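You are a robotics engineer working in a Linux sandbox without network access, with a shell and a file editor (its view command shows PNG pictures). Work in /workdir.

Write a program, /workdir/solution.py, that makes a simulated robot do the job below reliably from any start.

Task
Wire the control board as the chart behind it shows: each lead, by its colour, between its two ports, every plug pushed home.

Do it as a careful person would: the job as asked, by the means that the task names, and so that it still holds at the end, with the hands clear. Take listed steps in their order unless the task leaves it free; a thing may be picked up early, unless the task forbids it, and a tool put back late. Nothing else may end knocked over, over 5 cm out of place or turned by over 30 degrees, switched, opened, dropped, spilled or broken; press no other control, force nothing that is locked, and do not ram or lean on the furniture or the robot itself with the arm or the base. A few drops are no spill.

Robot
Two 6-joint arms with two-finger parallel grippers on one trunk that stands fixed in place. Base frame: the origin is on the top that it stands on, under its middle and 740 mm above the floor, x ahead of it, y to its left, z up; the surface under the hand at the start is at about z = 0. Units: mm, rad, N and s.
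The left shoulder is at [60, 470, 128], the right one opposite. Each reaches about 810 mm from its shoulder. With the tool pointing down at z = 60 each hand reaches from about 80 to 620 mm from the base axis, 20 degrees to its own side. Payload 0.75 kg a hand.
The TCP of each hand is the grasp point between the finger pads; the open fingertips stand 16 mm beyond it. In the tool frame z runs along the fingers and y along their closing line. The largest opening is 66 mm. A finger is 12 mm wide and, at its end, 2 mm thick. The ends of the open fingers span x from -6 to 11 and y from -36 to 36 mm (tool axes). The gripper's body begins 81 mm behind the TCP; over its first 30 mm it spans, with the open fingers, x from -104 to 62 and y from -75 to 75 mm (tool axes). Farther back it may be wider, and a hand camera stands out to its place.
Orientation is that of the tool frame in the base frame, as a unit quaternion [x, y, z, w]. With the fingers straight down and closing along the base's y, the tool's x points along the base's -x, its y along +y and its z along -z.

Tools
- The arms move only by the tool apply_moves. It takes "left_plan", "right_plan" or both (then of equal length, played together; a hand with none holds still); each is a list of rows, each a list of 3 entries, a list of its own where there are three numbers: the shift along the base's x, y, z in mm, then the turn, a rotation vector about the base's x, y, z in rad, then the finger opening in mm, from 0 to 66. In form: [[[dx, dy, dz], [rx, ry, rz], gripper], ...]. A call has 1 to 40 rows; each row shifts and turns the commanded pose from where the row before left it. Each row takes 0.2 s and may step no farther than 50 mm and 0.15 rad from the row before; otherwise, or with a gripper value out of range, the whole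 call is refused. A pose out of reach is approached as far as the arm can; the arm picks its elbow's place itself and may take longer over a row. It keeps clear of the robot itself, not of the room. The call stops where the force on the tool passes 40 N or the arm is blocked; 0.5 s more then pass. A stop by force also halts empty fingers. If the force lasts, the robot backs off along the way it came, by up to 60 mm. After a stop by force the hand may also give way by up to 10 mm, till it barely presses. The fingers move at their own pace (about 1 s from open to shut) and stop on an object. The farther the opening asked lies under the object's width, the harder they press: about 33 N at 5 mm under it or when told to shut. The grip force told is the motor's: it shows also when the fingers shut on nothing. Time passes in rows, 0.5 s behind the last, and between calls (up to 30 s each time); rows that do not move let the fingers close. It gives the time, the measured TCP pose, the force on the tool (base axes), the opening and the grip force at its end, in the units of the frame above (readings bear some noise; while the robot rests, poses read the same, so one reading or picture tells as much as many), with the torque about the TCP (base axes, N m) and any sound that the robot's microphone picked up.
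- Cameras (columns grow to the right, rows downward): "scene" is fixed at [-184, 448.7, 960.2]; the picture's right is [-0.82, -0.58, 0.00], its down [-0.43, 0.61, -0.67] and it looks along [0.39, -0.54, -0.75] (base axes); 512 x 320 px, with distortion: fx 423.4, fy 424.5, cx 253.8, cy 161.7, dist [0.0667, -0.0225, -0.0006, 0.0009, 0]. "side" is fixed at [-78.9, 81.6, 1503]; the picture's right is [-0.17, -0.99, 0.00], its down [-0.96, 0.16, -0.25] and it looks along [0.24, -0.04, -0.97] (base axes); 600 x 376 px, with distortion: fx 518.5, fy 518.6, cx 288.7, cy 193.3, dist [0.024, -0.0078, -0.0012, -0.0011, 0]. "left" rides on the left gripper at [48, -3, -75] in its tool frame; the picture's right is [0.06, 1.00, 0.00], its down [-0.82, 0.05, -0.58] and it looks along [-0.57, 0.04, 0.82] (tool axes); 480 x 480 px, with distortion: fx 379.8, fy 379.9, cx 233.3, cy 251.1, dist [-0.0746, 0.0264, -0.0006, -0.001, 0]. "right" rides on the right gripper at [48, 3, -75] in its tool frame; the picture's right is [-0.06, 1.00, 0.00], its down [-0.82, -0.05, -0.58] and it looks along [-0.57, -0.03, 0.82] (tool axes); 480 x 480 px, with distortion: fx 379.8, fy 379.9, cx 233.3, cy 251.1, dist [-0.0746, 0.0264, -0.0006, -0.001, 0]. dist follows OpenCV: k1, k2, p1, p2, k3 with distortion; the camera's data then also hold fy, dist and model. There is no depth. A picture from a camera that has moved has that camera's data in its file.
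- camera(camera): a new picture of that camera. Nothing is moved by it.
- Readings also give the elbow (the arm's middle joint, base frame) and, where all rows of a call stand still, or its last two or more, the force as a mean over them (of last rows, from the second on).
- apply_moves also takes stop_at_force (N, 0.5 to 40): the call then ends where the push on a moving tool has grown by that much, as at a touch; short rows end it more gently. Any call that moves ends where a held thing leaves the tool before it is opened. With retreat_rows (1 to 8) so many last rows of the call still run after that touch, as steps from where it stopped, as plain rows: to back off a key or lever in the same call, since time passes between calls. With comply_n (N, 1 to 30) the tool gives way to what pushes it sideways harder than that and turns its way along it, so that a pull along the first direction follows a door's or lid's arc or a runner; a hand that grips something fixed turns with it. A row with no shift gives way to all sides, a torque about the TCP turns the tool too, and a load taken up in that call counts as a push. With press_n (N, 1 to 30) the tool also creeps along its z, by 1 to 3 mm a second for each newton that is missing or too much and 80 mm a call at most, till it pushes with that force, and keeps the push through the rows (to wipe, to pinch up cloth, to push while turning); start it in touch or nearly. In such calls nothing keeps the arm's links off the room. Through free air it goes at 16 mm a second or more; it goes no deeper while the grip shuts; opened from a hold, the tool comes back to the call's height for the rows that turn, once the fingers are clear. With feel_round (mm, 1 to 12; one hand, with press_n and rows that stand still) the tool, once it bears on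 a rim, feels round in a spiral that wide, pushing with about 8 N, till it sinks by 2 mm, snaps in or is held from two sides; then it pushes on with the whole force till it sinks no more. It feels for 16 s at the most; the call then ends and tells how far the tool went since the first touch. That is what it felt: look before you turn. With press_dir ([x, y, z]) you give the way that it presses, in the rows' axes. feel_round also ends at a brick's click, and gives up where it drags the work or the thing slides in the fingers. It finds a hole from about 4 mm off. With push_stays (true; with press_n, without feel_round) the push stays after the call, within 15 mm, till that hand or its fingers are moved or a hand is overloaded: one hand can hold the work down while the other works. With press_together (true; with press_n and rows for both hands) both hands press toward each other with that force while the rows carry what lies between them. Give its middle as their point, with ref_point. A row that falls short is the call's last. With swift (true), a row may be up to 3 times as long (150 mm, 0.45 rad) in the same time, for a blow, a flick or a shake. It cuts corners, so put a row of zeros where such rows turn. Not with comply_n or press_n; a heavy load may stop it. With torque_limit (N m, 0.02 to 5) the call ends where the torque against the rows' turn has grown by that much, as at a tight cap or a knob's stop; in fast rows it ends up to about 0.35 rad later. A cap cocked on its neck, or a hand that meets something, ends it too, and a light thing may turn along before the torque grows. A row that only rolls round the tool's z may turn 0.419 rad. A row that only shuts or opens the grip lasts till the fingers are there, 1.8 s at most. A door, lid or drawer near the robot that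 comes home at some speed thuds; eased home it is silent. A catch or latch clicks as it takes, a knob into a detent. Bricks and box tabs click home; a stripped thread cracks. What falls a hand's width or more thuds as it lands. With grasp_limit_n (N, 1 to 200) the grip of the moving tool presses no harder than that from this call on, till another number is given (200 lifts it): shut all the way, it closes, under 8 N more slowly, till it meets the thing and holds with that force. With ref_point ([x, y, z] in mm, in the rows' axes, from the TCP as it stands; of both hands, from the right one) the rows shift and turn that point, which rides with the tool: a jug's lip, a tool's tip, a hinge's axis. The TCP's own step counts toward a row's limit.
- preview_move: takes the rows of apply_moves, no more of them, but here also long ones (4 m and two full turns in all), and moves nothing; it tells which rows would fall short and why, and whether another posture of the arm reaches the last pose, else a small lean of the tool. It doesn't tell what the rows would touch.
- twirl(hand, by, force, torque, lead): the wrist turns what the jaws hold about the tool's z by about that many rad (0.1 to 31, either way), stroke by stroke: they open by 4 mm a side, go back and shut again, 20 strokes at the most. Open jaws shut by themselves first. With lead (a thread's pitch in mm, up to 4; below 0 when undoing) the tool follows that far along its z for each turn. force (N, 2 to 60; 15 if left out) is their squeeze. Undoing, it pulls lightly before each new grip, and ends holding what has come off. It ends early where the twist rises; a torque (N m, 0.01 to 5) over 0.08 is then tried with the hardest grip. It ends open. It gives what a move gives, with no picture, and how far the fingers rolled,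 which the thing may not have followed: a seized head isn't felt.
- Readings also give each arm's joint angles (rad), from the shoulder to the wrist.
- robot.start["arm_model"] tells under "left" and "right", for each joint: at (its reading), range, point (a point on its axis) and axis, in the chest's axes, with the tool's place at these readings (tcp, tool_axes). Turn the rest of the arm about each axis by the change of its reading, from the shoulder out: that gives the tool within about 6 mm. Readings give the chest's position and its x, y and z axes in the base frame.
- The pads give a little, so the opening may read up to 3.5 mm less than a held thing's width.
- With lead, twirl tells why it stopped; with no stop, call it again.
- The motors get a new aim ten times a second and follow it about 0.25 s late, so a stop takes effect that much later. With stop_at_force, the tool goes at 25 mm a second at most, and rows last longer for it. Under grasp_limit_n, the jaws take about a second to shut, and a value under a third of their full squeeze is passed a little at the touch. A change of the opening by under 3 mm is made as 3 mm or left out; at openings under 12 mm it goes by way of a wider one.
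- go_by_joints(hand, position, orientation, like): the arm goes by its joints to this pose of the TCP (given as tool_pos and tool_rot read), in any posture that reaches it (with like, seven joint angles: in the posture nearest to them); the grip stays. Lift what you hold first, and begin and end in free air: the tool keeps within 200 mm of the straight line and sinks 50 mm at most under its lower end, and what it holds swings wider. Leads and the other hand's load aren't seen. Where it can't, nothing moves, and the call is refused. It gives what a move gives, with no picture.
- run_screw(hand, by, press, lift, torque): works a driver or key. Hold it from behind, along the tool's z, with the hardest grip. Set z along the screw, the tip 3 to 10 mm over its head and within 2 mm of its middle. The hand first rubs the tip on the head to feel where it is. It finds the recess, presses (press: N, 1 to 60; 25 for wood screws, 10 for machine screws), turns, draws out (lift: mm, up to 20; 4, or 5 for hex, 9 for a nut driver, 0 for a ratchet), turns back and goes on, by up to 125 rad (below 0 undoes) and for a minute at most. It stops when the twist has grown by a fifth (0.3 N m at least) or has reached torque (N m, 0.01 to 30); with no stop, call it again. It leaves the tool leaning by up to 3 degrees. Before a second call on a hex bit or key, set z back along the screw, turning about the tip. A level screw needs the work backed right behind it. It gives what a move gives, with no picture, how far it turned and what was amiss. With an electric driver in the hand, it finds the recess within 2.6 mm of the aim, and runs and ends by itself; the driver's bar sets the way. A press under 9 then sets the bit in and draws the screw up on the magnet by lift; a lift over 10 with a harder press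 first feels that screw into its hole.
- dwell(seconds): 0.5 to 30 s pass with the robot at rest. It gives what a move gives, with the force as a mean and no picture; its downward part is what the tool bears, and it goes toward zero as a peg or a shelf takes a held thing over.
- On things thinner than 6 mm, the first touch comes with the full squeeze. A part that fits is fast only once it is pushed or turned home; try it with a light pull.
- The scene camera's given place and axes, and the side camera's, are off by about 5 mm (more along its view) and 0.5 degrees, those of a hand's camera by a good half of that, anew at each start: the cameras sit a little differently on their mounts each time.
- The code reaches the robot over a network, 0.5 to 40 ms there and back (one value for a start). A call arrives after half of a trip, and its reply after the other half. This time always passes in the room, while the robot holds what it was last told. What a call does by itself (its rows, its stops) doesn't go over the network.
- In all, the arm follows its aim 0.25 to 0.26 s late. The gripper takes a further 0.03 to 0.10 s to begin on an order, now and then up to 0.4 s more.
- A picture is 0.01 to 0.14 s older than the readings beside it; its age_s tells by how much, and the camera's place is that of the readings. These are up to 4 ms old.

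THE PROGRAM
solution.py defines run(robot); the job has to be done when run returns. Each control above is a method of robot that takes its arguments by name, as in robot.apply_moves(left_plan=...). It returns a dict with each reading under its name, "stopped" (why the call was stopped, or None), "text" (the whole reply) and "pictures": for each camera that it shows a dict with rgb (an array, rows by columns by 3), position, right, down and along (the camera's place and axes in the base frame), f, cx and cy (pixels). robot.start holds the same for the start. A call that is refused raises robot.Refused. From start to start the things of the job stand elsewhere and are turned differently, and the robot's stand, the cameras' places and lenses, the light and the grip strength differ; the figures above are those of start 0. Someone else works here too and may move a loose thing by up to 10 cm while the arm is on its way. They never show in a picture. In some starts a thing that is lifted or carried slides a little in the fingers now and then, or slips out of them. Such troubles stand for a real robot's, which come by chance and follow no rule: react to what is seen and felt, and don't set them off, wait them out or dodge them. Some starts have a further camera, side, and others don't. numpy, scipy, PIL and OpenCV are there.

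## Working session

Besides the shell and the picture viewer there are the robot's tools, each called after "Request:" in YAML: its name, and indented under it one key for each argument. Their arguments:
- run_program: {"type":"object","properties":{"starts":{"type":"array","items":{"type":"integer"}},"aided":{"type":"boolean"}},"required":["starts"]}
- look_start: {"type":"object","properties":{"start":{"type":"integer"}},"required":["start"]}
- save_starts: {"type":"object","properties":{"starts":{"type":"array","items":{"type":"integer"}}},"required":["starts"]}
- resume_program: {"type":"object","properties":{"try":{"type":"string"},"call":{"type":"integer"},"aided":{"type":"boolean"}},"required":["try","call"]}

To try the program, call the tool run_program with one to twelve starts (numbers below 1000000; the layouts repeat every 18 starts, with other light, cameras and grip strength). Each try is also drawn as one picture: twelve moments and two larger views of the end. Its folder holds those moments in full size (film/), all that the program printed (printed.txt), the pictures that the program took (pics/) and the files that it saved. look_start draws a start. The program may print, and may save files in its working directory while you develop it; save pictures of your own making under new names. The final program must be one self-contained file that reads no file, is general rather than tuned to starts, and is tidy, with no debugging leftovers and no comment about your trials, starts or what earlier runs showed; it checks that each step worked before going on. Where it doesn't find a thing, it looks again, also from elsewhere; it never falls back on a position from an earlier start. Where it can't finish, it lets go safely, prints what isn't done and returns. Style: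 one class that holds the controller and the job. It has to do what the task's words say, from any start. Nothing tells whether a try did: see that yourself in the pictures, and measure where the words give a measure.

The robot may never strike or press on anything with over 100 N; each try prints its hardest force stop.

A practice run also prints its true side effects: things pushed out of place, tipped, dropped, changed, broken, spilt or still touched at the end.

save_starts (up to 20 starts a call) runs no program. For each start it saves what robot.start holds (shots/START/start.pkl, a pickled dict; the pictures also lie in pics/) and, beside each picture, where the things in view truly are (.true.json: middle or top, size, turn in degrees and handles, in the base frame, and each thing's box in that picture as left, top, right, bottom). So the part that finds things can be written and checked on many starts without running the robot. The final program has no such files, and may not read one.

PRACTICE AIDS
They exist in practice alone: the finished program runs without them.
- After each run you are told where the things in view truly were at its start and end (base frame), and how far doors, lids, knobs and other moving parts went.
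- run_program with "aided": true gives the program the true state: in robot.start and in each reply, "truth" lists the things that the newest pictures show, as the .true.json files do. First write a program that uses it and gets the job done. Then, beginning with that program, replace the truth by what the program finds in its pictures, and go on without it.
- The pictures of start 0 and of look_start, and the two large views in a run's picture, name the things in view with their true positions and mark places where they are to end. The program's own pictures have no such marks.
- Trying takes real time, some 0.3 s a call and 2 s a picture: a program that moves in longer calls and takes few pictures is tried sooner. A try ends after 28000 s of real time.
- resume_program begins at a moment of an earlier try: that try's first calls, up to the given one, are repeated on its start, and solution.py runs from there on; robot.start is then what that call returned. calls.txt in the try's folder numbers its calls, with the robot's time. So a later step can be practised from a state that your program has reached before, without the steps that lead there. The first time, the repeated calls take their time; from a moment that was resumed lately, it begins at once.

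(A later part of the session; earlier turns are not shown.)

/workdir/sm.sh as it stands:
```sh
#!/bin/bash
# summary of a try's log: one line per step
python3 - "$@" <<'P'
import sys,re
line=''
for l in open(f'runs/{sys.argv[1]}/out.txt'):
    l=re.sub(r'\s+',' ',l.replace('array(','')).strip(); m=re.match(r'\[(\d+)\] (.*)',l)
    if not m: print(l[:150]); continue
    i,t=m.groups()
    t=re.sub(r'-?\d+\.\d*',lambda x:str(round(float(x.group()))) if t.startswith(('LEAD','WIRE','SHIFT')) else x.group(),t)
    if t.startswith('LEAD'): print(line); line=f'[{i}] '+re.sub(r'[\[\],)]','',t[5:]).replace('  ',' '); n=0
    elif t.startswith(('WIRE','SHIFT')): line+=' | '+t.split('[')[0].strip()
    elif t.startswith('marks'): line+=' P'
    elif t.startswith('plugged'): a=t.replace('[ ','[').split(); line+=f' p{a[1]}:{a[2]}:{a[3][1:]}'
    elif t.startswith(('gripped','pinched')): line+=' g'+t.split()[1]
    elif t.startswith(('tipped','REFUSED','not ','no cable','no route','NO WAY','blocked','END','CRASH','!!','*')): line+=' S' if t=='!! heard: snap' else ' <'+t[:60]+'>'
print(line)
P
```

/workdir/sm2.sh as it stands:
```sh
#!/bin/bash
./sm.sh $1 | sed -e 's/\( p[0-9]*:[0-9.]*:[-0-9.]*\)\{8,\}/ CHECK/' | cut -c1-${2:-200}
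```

Request:
run_program:
  starts: [41,43,44,45,46,47,48,49,50,51,52,53]
  aided: true

```text
start 41: the program ran to its end; ended at 1029 s after 660 calls; force stops 0; side effects: none; picture: runs/025_start41/film.png
truly, at the start (base frame, mm): red lead middle [242.0, 37.0, 3.0]; red plug middle [239.0, 168.0, 6.0], turned 1.0 degrees; red plug middle [246.0, -94.0, 6.0], turned -179.0 degrees; blue lead middle [122.0, -15.0, 3.0]; blue plug middle [164.0, 110.0, 7.0], turned -19.0 degrees; blue plug middle [79.0, -141.0, 7.0], turned 161.0 degrees; white lead middle [294.0, 56.0, 3.0]; white plug middle [285.0, 186.0, 6.0], turned 4.0 degrees; white plug middle [304.0, -74.0, 6.0], turned -176.0 degrees; orange lead middle [323.0, -319.0, 4.0]; orange plug middle [339.0, -188.0, 6.0], turned -3.0 degrees; orange plug middle [324.0, -449.0, 6.0], turned 177.0 degrees; yellow lead middle [288.0, -431.0, 3.0]; yellow plug middle [329.0, -305.0, 7.0], turned -18.0 degrees; yellow plug middle [246.0, -557.0, 7.0], turned 162.0 degrees; green lead middle [202.0, -339.0, 3.0]
truly, at the end (base frame, mm): red lead middle [284.0, 101.0, 17.0]; red plug middle [356.0, 142.0, 24.0], turned -90.0 degrees; red plug middle [356.0, 83.0, 24.0], turned -90.0 degrees; blue lead middle [288.0, -25.0, 18.0]; blue plug middle [357.0, 41.0, 24.0], turned -90.0 degrees; blue plug middle [358.0, -77.0, 24.0], turned -90.0 degrees; white lead middle [286.0, -75.0, 16.0]; white plug middle [355.0, -17.0, 24.0], turned -90.0 degrees; white plug middle [355.0, -119.0, 24.0], turned -90.0 degrees; orange lead middle [286.0, -219.0, 15.0]; orange plug middle [356.0, -160.0, 24.0], turned -91.0 degrees; orange plug middle [356.0, -262.0, 24.0], turned -90.0 degrees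; yellow lead middle [288.0, -269.0, 19.0]; yellow plug middle [358.0, -203.0, 24.0], turned -90.0 degrees; yellow plug middle [358.0, -321.0, 24.0], turned -90.0 degrees; green lead middle [282.0, -400.0, 18.0]
All leads are wired.

start 43: the program ran to its end; ended at 869 s after 594 calls; force stops 0; side effects: none; picture: runs/025_start43/film.png
truly, at the start (base frame, mm): red lead middle [227.0, 176.0, 3.0]; red plug middle [230.0, 307.0, 6.0], turned -2.0 degrees; red plug middle [223.0, 46.0, 6.0], turned 178.0 degrees; blue lead middle [154.0, 34.0, 3.0]; blue plug middle [165.0, 166.0, 7.0], turned -5.0 degrees; blue plug middle [142.0, -98.0, 7.0], turned 175.0 degrees; white lead middle [290.0, 132.0, 3.0]; white plug middle [301.0, 262.0, 6.0], turned -5.0 degrees; white plug middle [278.0, 2.0, 6.0], turned 175.0 degrees; orange lead middle [316.0, -274.0, 3.0]; orange plug middle [305.0, -144.0, 6.0], turned 5.0 degrees; orange plug middle [328.0, -404.0, 6.0], turned -175.0 degrees; yellow lead middle [172.0, -143.0, 3.0]; yellow plug middle [172.0, -10.0, 7.0], turned 0.0 degrees; yellow plug middle [173.0, -275.0, 7.0], turned -180.0 degrees; green lead middle [242.0, -230.0, 3.0]
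truly, at the end (base frame, mm): red lead middle [284.0, 200.0, 16.0]; red plug middle [355.0, 242.0, 24.0], turned -89.0 degrees; red plug middle [356.0, 183.0, 24.0], turned -89.0 degrees; blue lead middle [288.0, 74.0, 18.0]; blue plug middle [357.0, 141.0, 24.0], turned -89.0 degrees; blue plug middle [357.0, 23.0, 24.0], turned -90.0 degrees; white lead middle [286.0, 24.0, 16.0]; white plug middle [355.0, 82.0, 24.0], turned -90.0 degrees; white plug middle [356.0, -19.0, 24.0], turned -90.0 degrees; orange lead middle [286.0, -119.0, 17.0]; orange plug middle [355.0, -61.0, 25.0], turned -90.0 degrees; orange plug middle [356.0, -161.0, 24.0], turned -91.0 degrees; yellow lead middle [288.0, -169.0, 18.0]; yellow plug middle [357.0, -103.0, 24.0], turned -90.0 degrees; yellow plug middle [357.0, -221.0, 24.0], turned -91.0 degrees; green lead middle [282.0, -299.0, 17.0]
All leads are wired.

start 44: the program ran to its end; ended at 1006 s after 683 calls; force stops 1, the hardest at 40 N; side effects: none; picture: runs/025_start44/film.png
truly, at the start (base frame, mm): red lead middle [290.0, 135.0, 3.0]; red plug middle [287.0, 265.0, 6.0], turned 1.0 degrees; red plug middle [293.0, 4.0, 6.0], turned -179.0 degrees; blue lead middle [174.0, 92.0, 3.0]; blue plug middle [197.0, 222.0, 7.0], turned -10.0 degrees; blue plug middle [150.0, -39.0, 7.0], turned 170.0 degrees; white lead middle [361.0, 187.0, 3.0]; white plug middle [366.0, 317.0, 6.0], turned -2.0 degrees; white plug middle [355.0, 57.0, 6.0], turned 178.0 degrees; orange lead middle [336.0, -160.0, 4.0]; orange plug middle [354.0, -32.0, 6.0], turned -7.0 degrees; orange plug middle [334.0, -286.0, 7.0], turned -172.0 degrees; yellow lead middle [183.0, -199.0, 3.0]; yellow plug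 middle [237.0, -77.0, 7.0], turned -24.0 degrees; yellow plug middle [129.0, -320.0, 7.0], turned 156.0 degrees; green lead middle [309.0, -249.0, 4.0]
truly, at the end (base frame, mm): red lead middle [334.0, 201.0, 14.0]; red plug middle [405.0, 242.0, 24.0], turned -89.0 degrees; red plug middle [405.0, 183.0, 23.0], turned -89.0 degrees; blue lead middle [338.0, 74.0, 17.0]; blue plug middle [407.0, 141.0, 24.0], turned -90.0 degrees; blue plug middle [407.0, 23.0, 24.0], turned -90.0 degrees; white lead middle [335.0, 25.0, 15.0]; white plug middle [405.0, 82.0, 24.0], turned -90.0 degrees; white plug middle [406.0, -19.0, 24.0], turned -90.0 degrees; orange lead middle [339.0, -127.0, 16.0]; orange plug middle [405.0, -62.0, 24.0], turned -87.0 degrees; orange plug middle [406.0, -162.0, 24.0], turned -89.0 degrees; yellow lead middle [338.0, -169.0, 18.0]; yellow plug middle [407.0, -103.0, 24.0], turned -90.0 degrees; yellow plug middle [408.0, -221.0, 24.0], turned -90.0 degrees; green lead middle [332.0, -294.0, 14.0]
All leads are wired.

start 45: the program ran to its end; ended at 2001 s after 1182 calls; force stops 2, the hardest at 40 N; side effects: cb green lead is still touched; picture: runs/025_start45/film.png
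truly, at the start (base frame, mm): red lead middle [250.0, 166.0, 3.0]; red plug middle [239.0, 296.0, 6.0], turned 5.0 degrees; red plug middle [261.0, 36.0, 6.0], turned -175.0 degrees; blue lead middle [153.0, 130.0, 3.0]; blue plug middle [161.0, 262.0, 7.0], turned -3.0 degrees; blue plug middle [145.0, -2.0, 7.0], turned 177.0 degrees; white lead middle [335.0, 182.0, 3.0]; white plug middle [334.0, 312.0, 6.0], turned 1.0 degrees; white plug middle [337.0, 51.0, 6.0], turned -179.0 degrees; orange lead middle [294.0, -190.0, 3.0]; orange plug middle [305.0, -61.0, 6.0], turned -2.0 degrees; orange plug middle [286.0, -319.0, 6.0], turned -179.0 degrees; yellow lead middle [185.0, -165.0, 3.0]; yellow plug middle [185.0, -32.0, 7.0], turned 0.0 degrees; yellow plug middle [185.0, -297.0, 7.0], turned -180.0 degrees; green lead middle [297.0, -217.0, 5.0]
truly, at the end (base frame, mm): red lead middle [284.0, 250.0, 16.0]; red plug middle [356.0, 292.0, 24.0], turned -89.0 degrees; red plug middle [355.0, 232.0, 24.0], turned -88.0 degrees; blue lead middle [288.0, 124.0, 17.0]; blue plug middle [357.0, 191.0, 24.0], turned -89.0 degrees; blue plug middle [357.0, 73.0, 24.0], turned -90.0 degrees; white lead middle [286.0, 74.0, 14.0]; white plug middle [355.0, 132.0, 24.0], turned -89.0 degrees; white plug middle [355.0, 31.0, 23.0], turned -90.0 degrees; orange lead middle [255.0, -52.0, 14.0]; orange plug middle [356.0, -11.0, 24.0], turned -90.0 degrees; orange plug middle [217.0, -148.0, 8.0], turned 162.0 degrees; yellow lead middle [295.0, -130.0, 25.0]; yellow plug middle [358.0, -53.0, 24.0], turned -90.0 degrees; yellow plug middle [357.0, -171.0, 24.0], turned -88.0 degrees; green lead middle [247.0, -160.0, 22.0]
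crash TimeoutError('too long')

start 46: the program ran to its end; ended at 1011 s after 632 calls; force stops 0; side effects: none; picture: runs/025_start46/film.png
truly, at the start (base frame, mm): red lead middle [360.0, 182.0, 4.0]; red plug middle [350.0, 314.0, 6.0], turned 8.0 degrees; red plug middle [387.0, 55.0, 6.0], turned -173.0 degrees; blue lead middle [155.0, 58.0, 3.0]; blue plug middle [109.0, 181.0, 7.0], turned 18.0 degrees; blue plug middle [191.0, -71.0, 7.0], turned -162.0 degrees; white lead middle [371.0, 76.0, 3.0]; white plug middle [365.0, 206.0, 6.0], turned 3.0 degrees; white plug middle [378.0, -55.0, 6.0], turned -177.0 degrees; orange lead middle [314.0, -142.0, 3.0]; orange plug middle [285.0, -14.0, 6.0], turned 13.0 degrees; orange plug middle [343.0, -269.0, 6.0], turned -167.0 degrees; yellow lead middle [199.0, -90.0, 5.0]; yellow plug middle [146.0, 30.0, 7.0], turned 22.0 degrees; yellow plug middle [244.0, -216.0, 7.0], turned -158.0 degrees; green lead middle [281.0, -215.0, 3.0]
truly, at the end (base frame, mm): red lead middle [334.0, 204.0, 13.0]; red plug middle [406.0, 242.0, 24.0], turned -90.0 degrees; red plug middle [406.0, 183.0, 24.0], turned -89.0 degrees; blue lead middle [337.0, 75.0, 17.0]; blue plug middle [407.0, 141.0, 24.0], turned -90.0 degrees; blue plug middle [407.0, 23.0, 24.0], turned -89.0 degrees; white lead middle [335.0, 25.0, 15.0]; white plug middle [405.0, 82.0, 24.0], turned -90.0 degrees; white plug middle [406.0, -19.0, 24.0], turned -90.0 degrees; orange lead middle [336.0, -118.0, 16.0]; orange plug middle [406.0, -61.0, 24.0], turned -91.0 degrees; orange plug middle [406.0, -161.0, 24.0], turned -91.0 degrees; yellow lead middle [338.0, -168.0, 19.0]; yellow plug middle [408.0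, -103.0, 24.0], turned -90.0 degrees; yellow plug middle [407.0, -221.0, 24.0], turned -90.0 degrees; green lead middle [332.0, -300.0, 17.0]
All leads are wired.

start 47: the program ran to its end; ended at 939 s after 675 calls; force stops 0; side effects: none; picture: runs/025_start47/film.png
truly, at the start (base frame, mm): red lead middle [309.0, 215.0, 3.0]; red plug middle [338.0, 342.0, 6.0], turned -13.0 degrees; red plug middle [281.0, 87.0, 6.0], turned 167.0 degrees; blue lead middle [185.0, 112.0, 3.0]; blue plug middle [178.0, 244.0, 7.0], turned 3.0 degrees; blue plug middle [192.0, -21.0, 7.0], turned -177.0 degrees; white lead middle [371.0, 195.0, 3.0]; white plug middle [373.0, 326.0, 6.0], turned -1.0 degrees; white plug middle [368.0, 65.0, 6.0], turned 179.0 degrees; orange lead middle [351.0, -194.0, 3.0]; orange plug middle [336.0, -64.0, 6.0], turned 7.0 degrees; orange plug middle [367.0, -324.0, 6.0], turned -173.0 degrees; yellow lead middle [227.0, -98.0, 3.0]; yellow plug middle [242.0, 34.0, 7.0], turned -7.0 degrees; yellow plug middle [211.0, -230.0, 7.0], turned 173.0 degrees; green lead middle [245.0, -178.0, 3.0]
truly, at the end (base frame, mm): red lead middle [334.0, 251.0, 16.0]; red plug middle [406.0, 292.0, 24.0], turned -90.0 degrees; red plug middle [406.0, 233.0, 24.0], turned -89.0 degrees; blue lead middle [338.0, 125.0, 18.0]; blue plug middle [407.0, 191.0, 24.0], turned -90.0 degrees; blue plug middle [407.0, 73.0, 24.0], turned -89.0 degrees; white lead middle [336.0, 73.0, 15.0]; white plug middle [405.0, 132.0, 24.0], turned -90.0 degrees; white plug middle [405.0, 31.0, 23.0], turned -90.0 degrees; orange lead middle [336.0, -68.0, 15.0]; orange plug middle [405.0, -10.0, 23.0], turned -92.0 degrees; orange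 plug middle [406.0, -111.0, 24.0], turned -92.0 degrees; yellow lead middle [338.0, -120.0, 17.0]; yellow plug middle [408.0, -53.0, 24.0], turned -90.0 degrees; yellow plug middle [407.0, -171.0, 24.0], turned -90.0 degrees; green lead middle [332.0, -250.0, 18.0]
All leads are wired.

start 48: the program ran to its end; ended at 1224 s after 748 calls; force stops 0; side effects: none; picture: runs/025_start48/film.png
truly, at the start (base frame, mm): red lead middle [282.0, 147.0, 3.0]; red plug middle [284.0, 278.0, 6.0], turned -1.0 degrees; red plug middle [279.0, 16.0, 6.0], turned 179.0 degrees; blue lead middle [151.0, 44.0, 3.0]; blue plug middle [124.0, 173.0, 7.0], turned 12.0 degrees; blue plug middle [178.0, -86.0, 7.0], turned -168.0 degrees; white lead middle [362.0, 155.0, 3.0]; white plug middle [336.0, 283.0, 6.0], turned 11.0 degrees; white plug middle [387.0, 27.0, 6.0], turned -169.0 degrees; orange lead middle [363.0, -238.0, 3.0]; orange plug middle [333.0, -111.0, 6.0], turned 13.0 degrees; orange plug middle [392.0, -366.0, 6.0], turned -167.0 degrees; yellow lead middle [162.0, -113.0, 9.0]; yellow plug middle [174.0, 18.0, 7.0], turned -6.0 degrees; yellow plug middle [149.0, -245.0, 7.0], turned 174.0 degrees; green lead middle [224.0, -184.0, 3.0]
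truly, at the end (base frame, mm): red lead middle [335.0, 199.0, 13.0]; red plug middle [406.0, 242.0, 24.0], turned -89.0 degrees; red plug middle [406.0, 183.0, 24.0], turned -89.0 degrees; blue lead middle [338.0, 74.0, 17.0]; blue plug middle [407.0, 141.0, 24.0], turned -89.0 degrees; blue plug middle [407.0, 23.0, 24.0], turned -90.0 degrees; white lead middle [336.0, 25.0, 12.0]; white plug middle [405.0, 82.0, 24.0], turned -90.0 degrees; white plug middle [405.0, -19.0, 23.0], turned -90.0 degrees; orange lead middle [336.0, -120.0, 17.0]; orange plug middle [406.0, -61.0, 24.0], turned -90.0 degrees; orange plug middle [406.0, -162.0, 23.0], turned -89.0 degrees; yellow lead middle [338.0, -168.0, 23.0]; yellow plug middle [407.0, -103.0, 24.0], turned -91.0 degrees; yellow plug middle [408.0, -221.0, 24.0], turned -90.0 degrees; green lead middle [332.0, -300.0, 17.0]
All leads are wired.

start 49: the program ran to its end; ended at 956 s after 620 calls; force stops 0; side effects: none; picture: runs/025_start49/film.png
truly, at the start (base frame, mm): red lead middle [281.0, 115.0, 3.0]; red plug middle [278.0, 246.0, 6.0], turned 1.0 degrees; red plug middle [285.0, -15.0, 6.0], turned -179.0 degrees; blue lead middle [169.0, 101.0, 3.0]; blue plug middle [187.0, 232.0, 7.0], turned -8.0 degrees; blue plug middle [151.0, -31.0, 7.0], turned 172.0 degrees; white lead middle [334.0, 118.0, 3.0]; white plug middle [340.0, 249.0, 6.0], turned -3.0 degrees; white plug middle [328.0, -12.0, 6.0], turned 177.0 degrees; orange lead middle [390.0, -177.0, 3.0]; orange plug middle [386.0, -46.0, 6.0], turned 2.0 degrees; orange plug middle [394.0, -308.0, 6.0], turned -178.0 degrees; yellow lead middle [198.0, -236.0, 3.0]; yellow plug middle [155.0, -110.0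, 7.0], turned 19.0 degrees; yellow plug middle [241.0, -361.0, 7.0], turned -161.0 degrees; green lead middle [324.0, -235.0, 3.0]
truly, at the end (base frame, mm): red lead middle [334.0, 200.0, 16.0]; red plug middle [406.0, 242.0, 24.0], turned -89.0 degrees; red plug middle [405.0, 182.0, 24.0], turned -88.0 degrees; blue lead middle [338.0, 73.0, 18.0]; blue plug middle [407.0, 141.0, 24.0], turned -89.0 degrees; blue plug middle [407.0, 23.0, 24.0], turned -89.0 degrees; white lead middle [336.0, 24.0, 15.0]; white plug middle [405.0, 82.0, 24.0], turned -90.0 degrees; white plug middle [405.0, -19.0, 24.0], turned -90.0 degrees; orange lead middle [336.0, -116.0, 15.0]; orange plug middle [406.0, -61.0, 24.0], turned -90.0 degrees; orange plug middle [406.0, -162.0, 24.0], turned -91.0 degrees; yellow lead middle [338.0, -169.0, 18.0]; yellow plug middle [407.0, -103.0, 24.0], turned -90.0 degrees; yellow plug middle [407.0, -221.0, 24.0], turned -91.0 degrees; green lead middle [332.0, -296.0, 14.0]
All leads are wired.

start 50: the program ran to its end; ended at 1424 s after 836 calls; force stops 0; side effects: none; picture: runs/025_start50/film.png
truly, at the start (base frame, mm): red lead middle [294.0, 162.0, 3.0]; red plug middle [287.0, 293.0, 6.0], turned 3.0 degrees; red plug middle [300.0, 32.0, 6.0], turned -177.0 degrees; blue lead middle [164.0, 82.0, 3.0]; blue plug middle [167.0, 215.0, 7.0], turned -2.0 degrees; blue plug middle [160.0, -50.0, 7.0], turned 178.0 degrees; white lead middle [348.0, 147.0, 3.0]; white plug middle [357.0, 277.0, 6.0], turned -4.0 degrees; white plug middle [339.0, 17.0, 6.0], turned 176.0 degrees; orange lead middle [394.0, -266.0, 3.0]; orange plug middle [391.0, -135.0, 6.0], turned 1.0 degrees; orange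 plug middle [396.0, -396.0, 6.0], turned -179.0 degrees; yellow lead middle [196.0, -229.0, 3.0]; yellow plug middle [211.0, -98.0, 7.0], turned -7.0 degrees; yellow plug middle [180.0, -361.0, 7.0], turned 173.0 degrees; green lead middle [295.0, -247.0, 3.0]
truly, at the end (base frame, mm): red lead middle [321.0, 164.0, 9.0]; red plug middle [405.0, 242.0, 23.0], turned -88.0 degrees; red plug middle [310.0, 41.0, 6.0], turned -171.0 degrees; blue lead middle [338.0, 75.0, 19.0]; blue plug middle [407.0, 141.0, 24.0], turned -90.0 degrees; blue plug middle [407.0, 23.0, 24.0], turned -89.0 degrees; white lead middle [319.0, 44.0, 13.0]; white plug middle [317.0, 165.0, 6.0], turned -23.0 degrees; white plug middle [405.0, -19.0, 24.0], turned -90.0 degrees; orange lead middle [337.0, -119.0, 15.0]; orange plug middle [406.0, -60.0, 24.0], turned -91.0 degrees; orange plug middle [406.0, -162.0, 24.0], turned -91.0 degrees; yellow lead middle [338.0, -168.0, 18.0]; yellow plug middle [408.0, -103.0, 24.0], turned -90.0 degrees; yellow plug middle [407.0, -220.0, 24.0], turned -91.0 degrees; green lead middle [332.0, -300.0, 18.0]
Not done: leads not wired or not home: red, white

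start 51: the program ran to its end; ended at 894 s after 612 calls; force stops 0; side effects: none; picture: runs/025_start51/film.png
truly, at the start (base frame, mm): red lead middle [288.0, 153.0, 3.0]; red plug middle [288.0, 284.0, 6.0], turned 0.0 degrees; red plug middle [288.0, 22.0, 6.0], turned 180.0 degrees; blue lead middle [172.0, 105.0, 3.0]; blue plug middle [169.0, 236.0, 7.0], turned 0.0 degrees; blue plug middle [167.0, -29.0, 7.0], turned 180.0 degrees; white lead middle [334.0, 126.0, 3.0]; white plug middle [327.0, 256.0, 6.0], turned 3.0 degrees; white plug middle [342.0, -4.0, 6.0], turned -177.0 degrees; orange lead middle [350.0, -211.0, 3.0]; orange plug middle [374.0, -82.0, 6.0], turned -11.0 degrees; orange plug middle [326.0, -339.0, 6.0], turned 169.0 degrees; yellow lead middle [166.0, -81.0, 9.0]; yellow plug middle [153.0, 50.0, 7.0], turned 6.0 degrees; yellow plug middle [179.0, -214.0, 7.0], turned -174.0 degrees; green lead middle [291.0, -235.0, 3.0]
truly, at the end (base frame, mm): red lead middle [334.0, 200.0, 18.0]; red plug middle [405.0, 242.0, 25.0], turned -89.0 degrees; red plug middle [406.0, 183.0, 24.0], turned -89.0 degrees; blue lead middle [338.0, 74.0, 17.0]; blue plug middle [407.0, 141.0, 24.0], turned -90.0 degrees; blue plug middle [407.0, 23.0, 24.0], turned -89.0 degrees; white lead middle [336.0, 24.0, 15.0]; white plug middle [405.0, 82.0, 24.0], turned -90.0 degrees; white plug middle [405.0, -19.0, 24.0], turned -90.0 degrees; orange lead middle [336.0, -119.0, 17.0]; orange plug middle [406.0, -61.0, 24.0], turned -92.0 degrees; orange plug middle [405.0, -162.0, 24.0], turned -90.0 degrees; yellow lead middle [338.0, -168.0, 25.0]; yellow plug middle [407.0, -103.0, 24.0], turned -90.0 degrees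; yellow plug middle [408.0, -221.0, 24.0], turned -90.0 degrees; green lead middle [332.0, -295.0, 14.0]
All leads are wired.

start 52: the program ran to its end; ended at 1108 s after 697 calls; force stops 0; side effects: none; picture: runs/025_start52/film.png
truly, at the start (base frame, mm): red lead middle [341.0, 24.0, 3.0]; red plug middle [319.0, 153.0, 6.0], turned 9.0 degrees; red plug middle [362.0, -105.0, 6.0], turned -171.0 degrees; blue lead middle [211.0, 31.0, 3.0]; blue plug middle [231.0, 162.0, 7.0], turned -9.0 degrees; blue plug middle [190.0, -100.0, 7.0], turned 171.0 degrees; white lead middle [382.0, -76.0, 3.0]; white plug middle [375.0, 54.0, 6.0], turned 3.0 degrees; white plug middle [388.0, -206.0, 6.0], turned -177.0 degrees; orange lead middle [327.0, -214.0, 3.0]; orange plug middle [329.0, -83.0, 6.0], turned 0.0 degrees; orange plug middle [322.0, -344.0, 6.0], turned 176.0 degrees; yellow lead middle [242.0, -338.0, 3.0]; yellow plug middle [242.0, -206.0, 7.0], turned 0.0 degrees; yellow plug middle [241.0, -471.0, 7.0], turned 180.0 degrees; green lead middle [308.0, -345.0, 3.0]
truly, at the end (base frame, mm): red lead middle [335.0, 100.0, 13.0]; red plug middle [406.0, 142.0, 24.0], turned -90.0 degrees; red plug middle [406.0, 83.0, 24.0], turned -88.0 degrees; blue lead middle [338.0, -25.0, 19.0]; blue plug middle [407.0, 41.0, 24.0], turned -90.0 degrees; blue plug middle [407.0, -77.0, 24.0], turned -91.0 degrees; white lead middle [336.0, -78.0, 17.0]; white plug middle [405.0, -18.0, 24.0], turned -90.0 degrees; white plug middle [406.0, -119.0, 24.0], turned -90.0 degrees; orange lead middle [336.0, -219.0, 17.0]; orange plug middle [406.0, -161.0, 24.0], turned -90.0 degrees; orange plug middle [406.0, -262.0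, 24.0], turned -90.0 degrees; yellow lead middle [340.0, -269.0, 13.0]; yellow plug middle [407.0, -202.0, 24.0], turned -92.0 degrees; yellow plug middle [407.0, -321.0, 24.0], turned -91.0 degrees; green lead middle [333.0, -401.0, 17.0]
All leads are wired.

start 53: the program ran to its end; ended at 913 s after 621 calls; force stops 0; side effects: none; picture: runs/025_start53/film.png
truly, at the start (base frame, mm): red lead middle [303.0, 124.0, 3.0]; red plug middle [308.0, 254.0, 6.0], turned -3.0 degrees; red plug middle [297.0, -7.0, 6.0], turned 177.0 degrees; blue lead middle [166.0, 63.0, 4.0]; blue plug middle [182.0, 195.0, 7.0], turned -8.0 degrees; blue plug middle [146.0, -68.0, 7.0], turned 172.0 degrees; white lead middle [365.0, 128.0, 3.0]; white plug middle [369.0, 258.0, 6.0], turned -2.0 degrees; white plug middle [362.0, -3.0, 6.0], turned 178.0 degrees; orange lead middle [348.0, -257.0, 3.0]; orange plug middle [357.0, -126.0, 6.0], turned -4.0 degrees; orange plug middle [338.0, -387.0, 6.0], turned 176.0 degrees; yellow lead middle [166.0, -109.0, 3.0]; yellow plug middle [136.0, 21.0, 7.0], turned 13.0 degrees; yellow plug middle [195.0, -238.0, 7.0], turned -167.0 degrees; green lead middle [386.0, -229.0, 3.0]
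truly, at the end (base frame, mm): red lead middle [334.0, 200.0, 17.0]; red plug middle [406.0, 242.0, 24.0], turned -90.0 degrees; red plug middle [406.0, 183.0, 24.0], turned -89.0 degrees; blue lead middle [338.0, 74.0, 18.0]; blue plug middle [407.0, 141.0, 24.0], turned -89.0 degrees; blue plug middle [408.0, 23.0, 24.0], turned -90.0 degrees; white lead middle [336.0, 24.0, 16.0]; white plug middle [406.0, 82.0, 24.0], turned -90.0 degrees; white plug middle [405.0, -19.0, 24.0], turned -90.0 degrees; orange lead middle [336.0, -119.0, 15.0]; orange plug middle [406.0, -61.0, 24.0], turned -91.0 degrees; orange plug middle [406.0, -162.0, 24.0], turned -90.0 degrees; yellow lead middle [338.0, -169.0, 18.0]; yellow plug middle [407.0, -103.0, 24.0], turned -90.0 degrees; yellow plug middle [407.0, -221.0, 24.0], turned -90.0 degrees; green lead middle [332.0, -299.0, 15.0]
All leads are wired.
```

```bash
cd /workdir && ls && wc -l src/*.py && grep FORCE runs/025_*/out.txt | cut -c1-200
```

```text
__pycache__
ba0.pkl
ba0.py
ba1.pkl
ba1.py
ba2.pkl
ba2.py
base.py
build.sh
fitk.py
kin.py
lg.sh
lib.py
lib2.py
lib_wood.txt
mont.py
pics
runs
shots
sm.sh
sm2.sh
solution.py
src
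src_012
src_014
src_015
src_022
start0
t_band.py
t_chart0.py
t_chart1.py
t_chart2.py
t_close.py
t_col.py
t_det.py
t_dims.py
t_dims2.py
t_dims3.py
t_fric.py
t_fric2.py
t_fric3.py
t_h.py
t_held.py
t_k.py
t_maps.py
t_mark.py
t_mock.py
t_oor.py
t_plan.py
t_plan2.py
t_plug.py
t_plugged.py
t_prev.py
t_prev2.py
t_push.py
t_reach.py
t_shift.py
t_spot.py
t_spring.py
t_tail.py
v
vis0.py
   466 src/a_geom.py
   356 src/b_plug.py
   221 src/c_ctrl.py
   187 src/d_look.py
    47 src/e1.py
    17 src/e10.py
    41 src/e11.py
    12 src/e12.py
    21 src/e13.py
    23 src/e2.py
    25 src/e3.py
    72 src/e4.py
    57 src/e5.py
    14 src/e6.py
    61 src/e7.py
    40 src/e8.py
    20 src/e9.py
   269 src/e_hand.py
   256 src/f_plan.py
   138 src/g_job.py
    49 src/x_dev.py
  2392 total
runs/025_start44/out.txt:[261]       !! row 3 (right hand): FORCE at 40 N ; 
runs/025_start45/out.txt:[816]       !! row 7 (right hand): FORCE at 40 N ; 
runs/025_start45/out.txt:[1047]       !! row 1 (right hand): FORCE at 40 N ; 
```

```bash
cd /workdir && ./sm2.sh 025_start45 170
```

```text
[68] white -33 24 -90 -35 322 90 t 154 | SHIFT 51 left 5 inf g2.9
[85] white -28 1 -84 -72 297 102 t 200 | WIRE 90 left 3 0 g15.0 P S p3:1.0:-0.2
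[124] white -19 -37 -30 t 262 | WIRE 46 left 5 0 g15.0 P P S p5:0.85:-0.
[178] green -16 -363 -71 -123 -93 103 t 329 | WIRE 110 right 10 0 g15.0
[198] green -17 -362 -71 -126 -90 109 t 362 | WIRE 145 right 11 12 g15.0
[217] green -19 -364 -60 -158 -114 114 t 397 | WIRE 107 right 10 0 g15.0 P S p10:0.85:0.5
[250] green -8 -389 -30 t 443 | SHIFT 214 right 5 inf g2.9
[270] green -193 -333 -102 t 483 | SHIFT 163 right 5 inf
[273] green -199 -336 -108 t 496 | SHIFT 205 right 5 inf g2.2
[294] green -201 -275 -108 t 549 <NO WAY>
[298] orange -86 -348 -96 -64 -62 84 t 560 | WIRE 96 right 6 0 g11.5 P p6:1.0:-5.7 S p6:1.0:0.4
[348] orange -134 -227 -90 t 620 | WIRE 53 right 8 0 g11.5 P P S p8:0.48:1.1
[395] red -130 296 90 -140 4 -102 t 680 | WIRE 43 left 0 0 g11.5 P S p0:0.98:1.
[426] red -169 85 -108 t 720 | WIRE 56 left 1 0 g11.5 P P S p1:0.94:0.7
[470] yellow -217 -316 -96 -184 -32 78 t 774 | WIRE 68 right 9 0 g15.0 P S p9:1.0:0.5
[504] yellow -196 -8 108 t 822 | WIRE 64 right 7 0 g15.0 P P S p7:1.0:0.3
[552] blue -226 -26 -96 -207 267 84 t 880 | WIRE 56 left 2 0 g15.0 P S p2:1.0:-0.
[585] blue -223 18 -126 t 920 | WIRE 67 left 4 0 g15.0 P S p4:1.0:0.1
[627] green -206 -138 -168 t 978 | SHIFT 342 right 5 inf <no cable 8.421516>
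[631] green -207 -138 -168 t 991 | SHIFT 413 right 5 inf g2.9
[651] green -106 -43 84 t 1032 | SHIFT 226 right 5 inf <no cable 0.4125023>
[657] green -110 -40 90 t 1054 <NO WAY>
[659] green -107 -43 84 t 1058 | SHIFT 449 right 5 inf <no cable 0.0>
[663] green -109 -39 90 t 1071 | SHIFT 668 right 16 inf g15.0
[679] green -231 -136 156 t 1101 | SHIFT 454 right 5 inf g2.2
[695] green -229 -130 138 t 1142 <NO WAY> CHECK
[734] green -233 -127 138 t 1194 | SHIFT 460 right 5 inf g2.2
[750] green -222 -101 126 t 1227 | SHIFT 462 right 5 inf g2.2
[766] green -211 -84 120 t 1262 | SHIFT 468 right 5 inf g2.2
[782] green -183 -58 108 t 1296 <NO WAY>
[784] green -186 -55 108 t 1300 | SHIFT 474 right 5 inf g1.6
[802] green -153 -46 96 t 1333 | SHIFT 404 right 5 inf g2.2 <!! row 7 (right hand): FORCE at 40 N ;>
[820] green -105 -101 108 t 1372 | SHIFT 208 right 5 inf <no cable 0.0>
[824] green -106 -101 108 t 1384 <NO WAY>
[826] green -104 -100 108 t 1387 | SHIFT 240 right 5 inf <no cable 0.0>
[830] green -107 -99 108 t 1401 | SHIFT 247 right 5 inf <no cable 0.0>
[834] green -107 -98 108 t 1414 | SHIFT 278 right 5 inf <no cable 0.0>
[838] green -107 -99 108 t 1427 <NO WAY> CHECK
[909] green -109 -97 114 t 1511 | SHIFT 287 right 5 inf g0.3 g0.0
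[928] green -101 -95 102 t 1545 | SHIFT 839 right 16 inf <no cable 13.00072>
[932] green -100 -90 90 t 1558 | SHIFT 914 right 16 inf <no cable 23.579702>
[936] green -101 -91 96 t 1571 <NO WAY>
[938] green -101 -91 96 t 1574 | SHIFT 208 right 5 inf g0.0 g0.0 <!! heard: pop, thud> CHECK <blocked [-0.7 1.9 8.4] [-3.0, 1.6, 14.3]> p7:0.56:-3.7 p7:1.0:0.3 p8:0.12:-6
[1037] green -245 -214 150 t 1703 | SHIFT 194 right 5 inf g0.3 <!! row 1 (right hand): FORCE at 40 N ;> g6.1
[1057] green -212 -122 108 t 1741 | SHIFT 215 right 5 inf g1.0 g1.0
[1077] green -135 -57 72 t 1776 <NO WAY>
[1079] orange -10 -116 -6 t 1780 | SHIFT 141 left 5 495 g0.0 <blocked [ 0.4 -0.9 4. ] [-4.0, 5.8, 11.4]> g0.0
[1102] orange -12 -111 -6 t 1826 | SHIFT 162 left 5 495 <!! row 1 (left hand): the held thing left the tool;> g0.0 g2.9
[1126] orange -56 -97 -30 t 1874 | SHIFT 105 right 5 inf g2.6
[1154] orange -98 -168 -78 t 1934 <NO WAY>
[1156] orange -94 -178 -72 t 1938 | SHIFT 149 right 5 inf g1.6
[1172] orange -156 -167 -108 t 1972 | SHIFT 201 right 5 inf <blocked [1.6 3.2 5.9] [0.1, -0.2, 12.0]>
[1179] orange -158 -171 -108 t 1991 | WIRE 181 right 8 12 <CRASH TimeoutError('too long') run:1936 run:1884 wire_all:18>
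```

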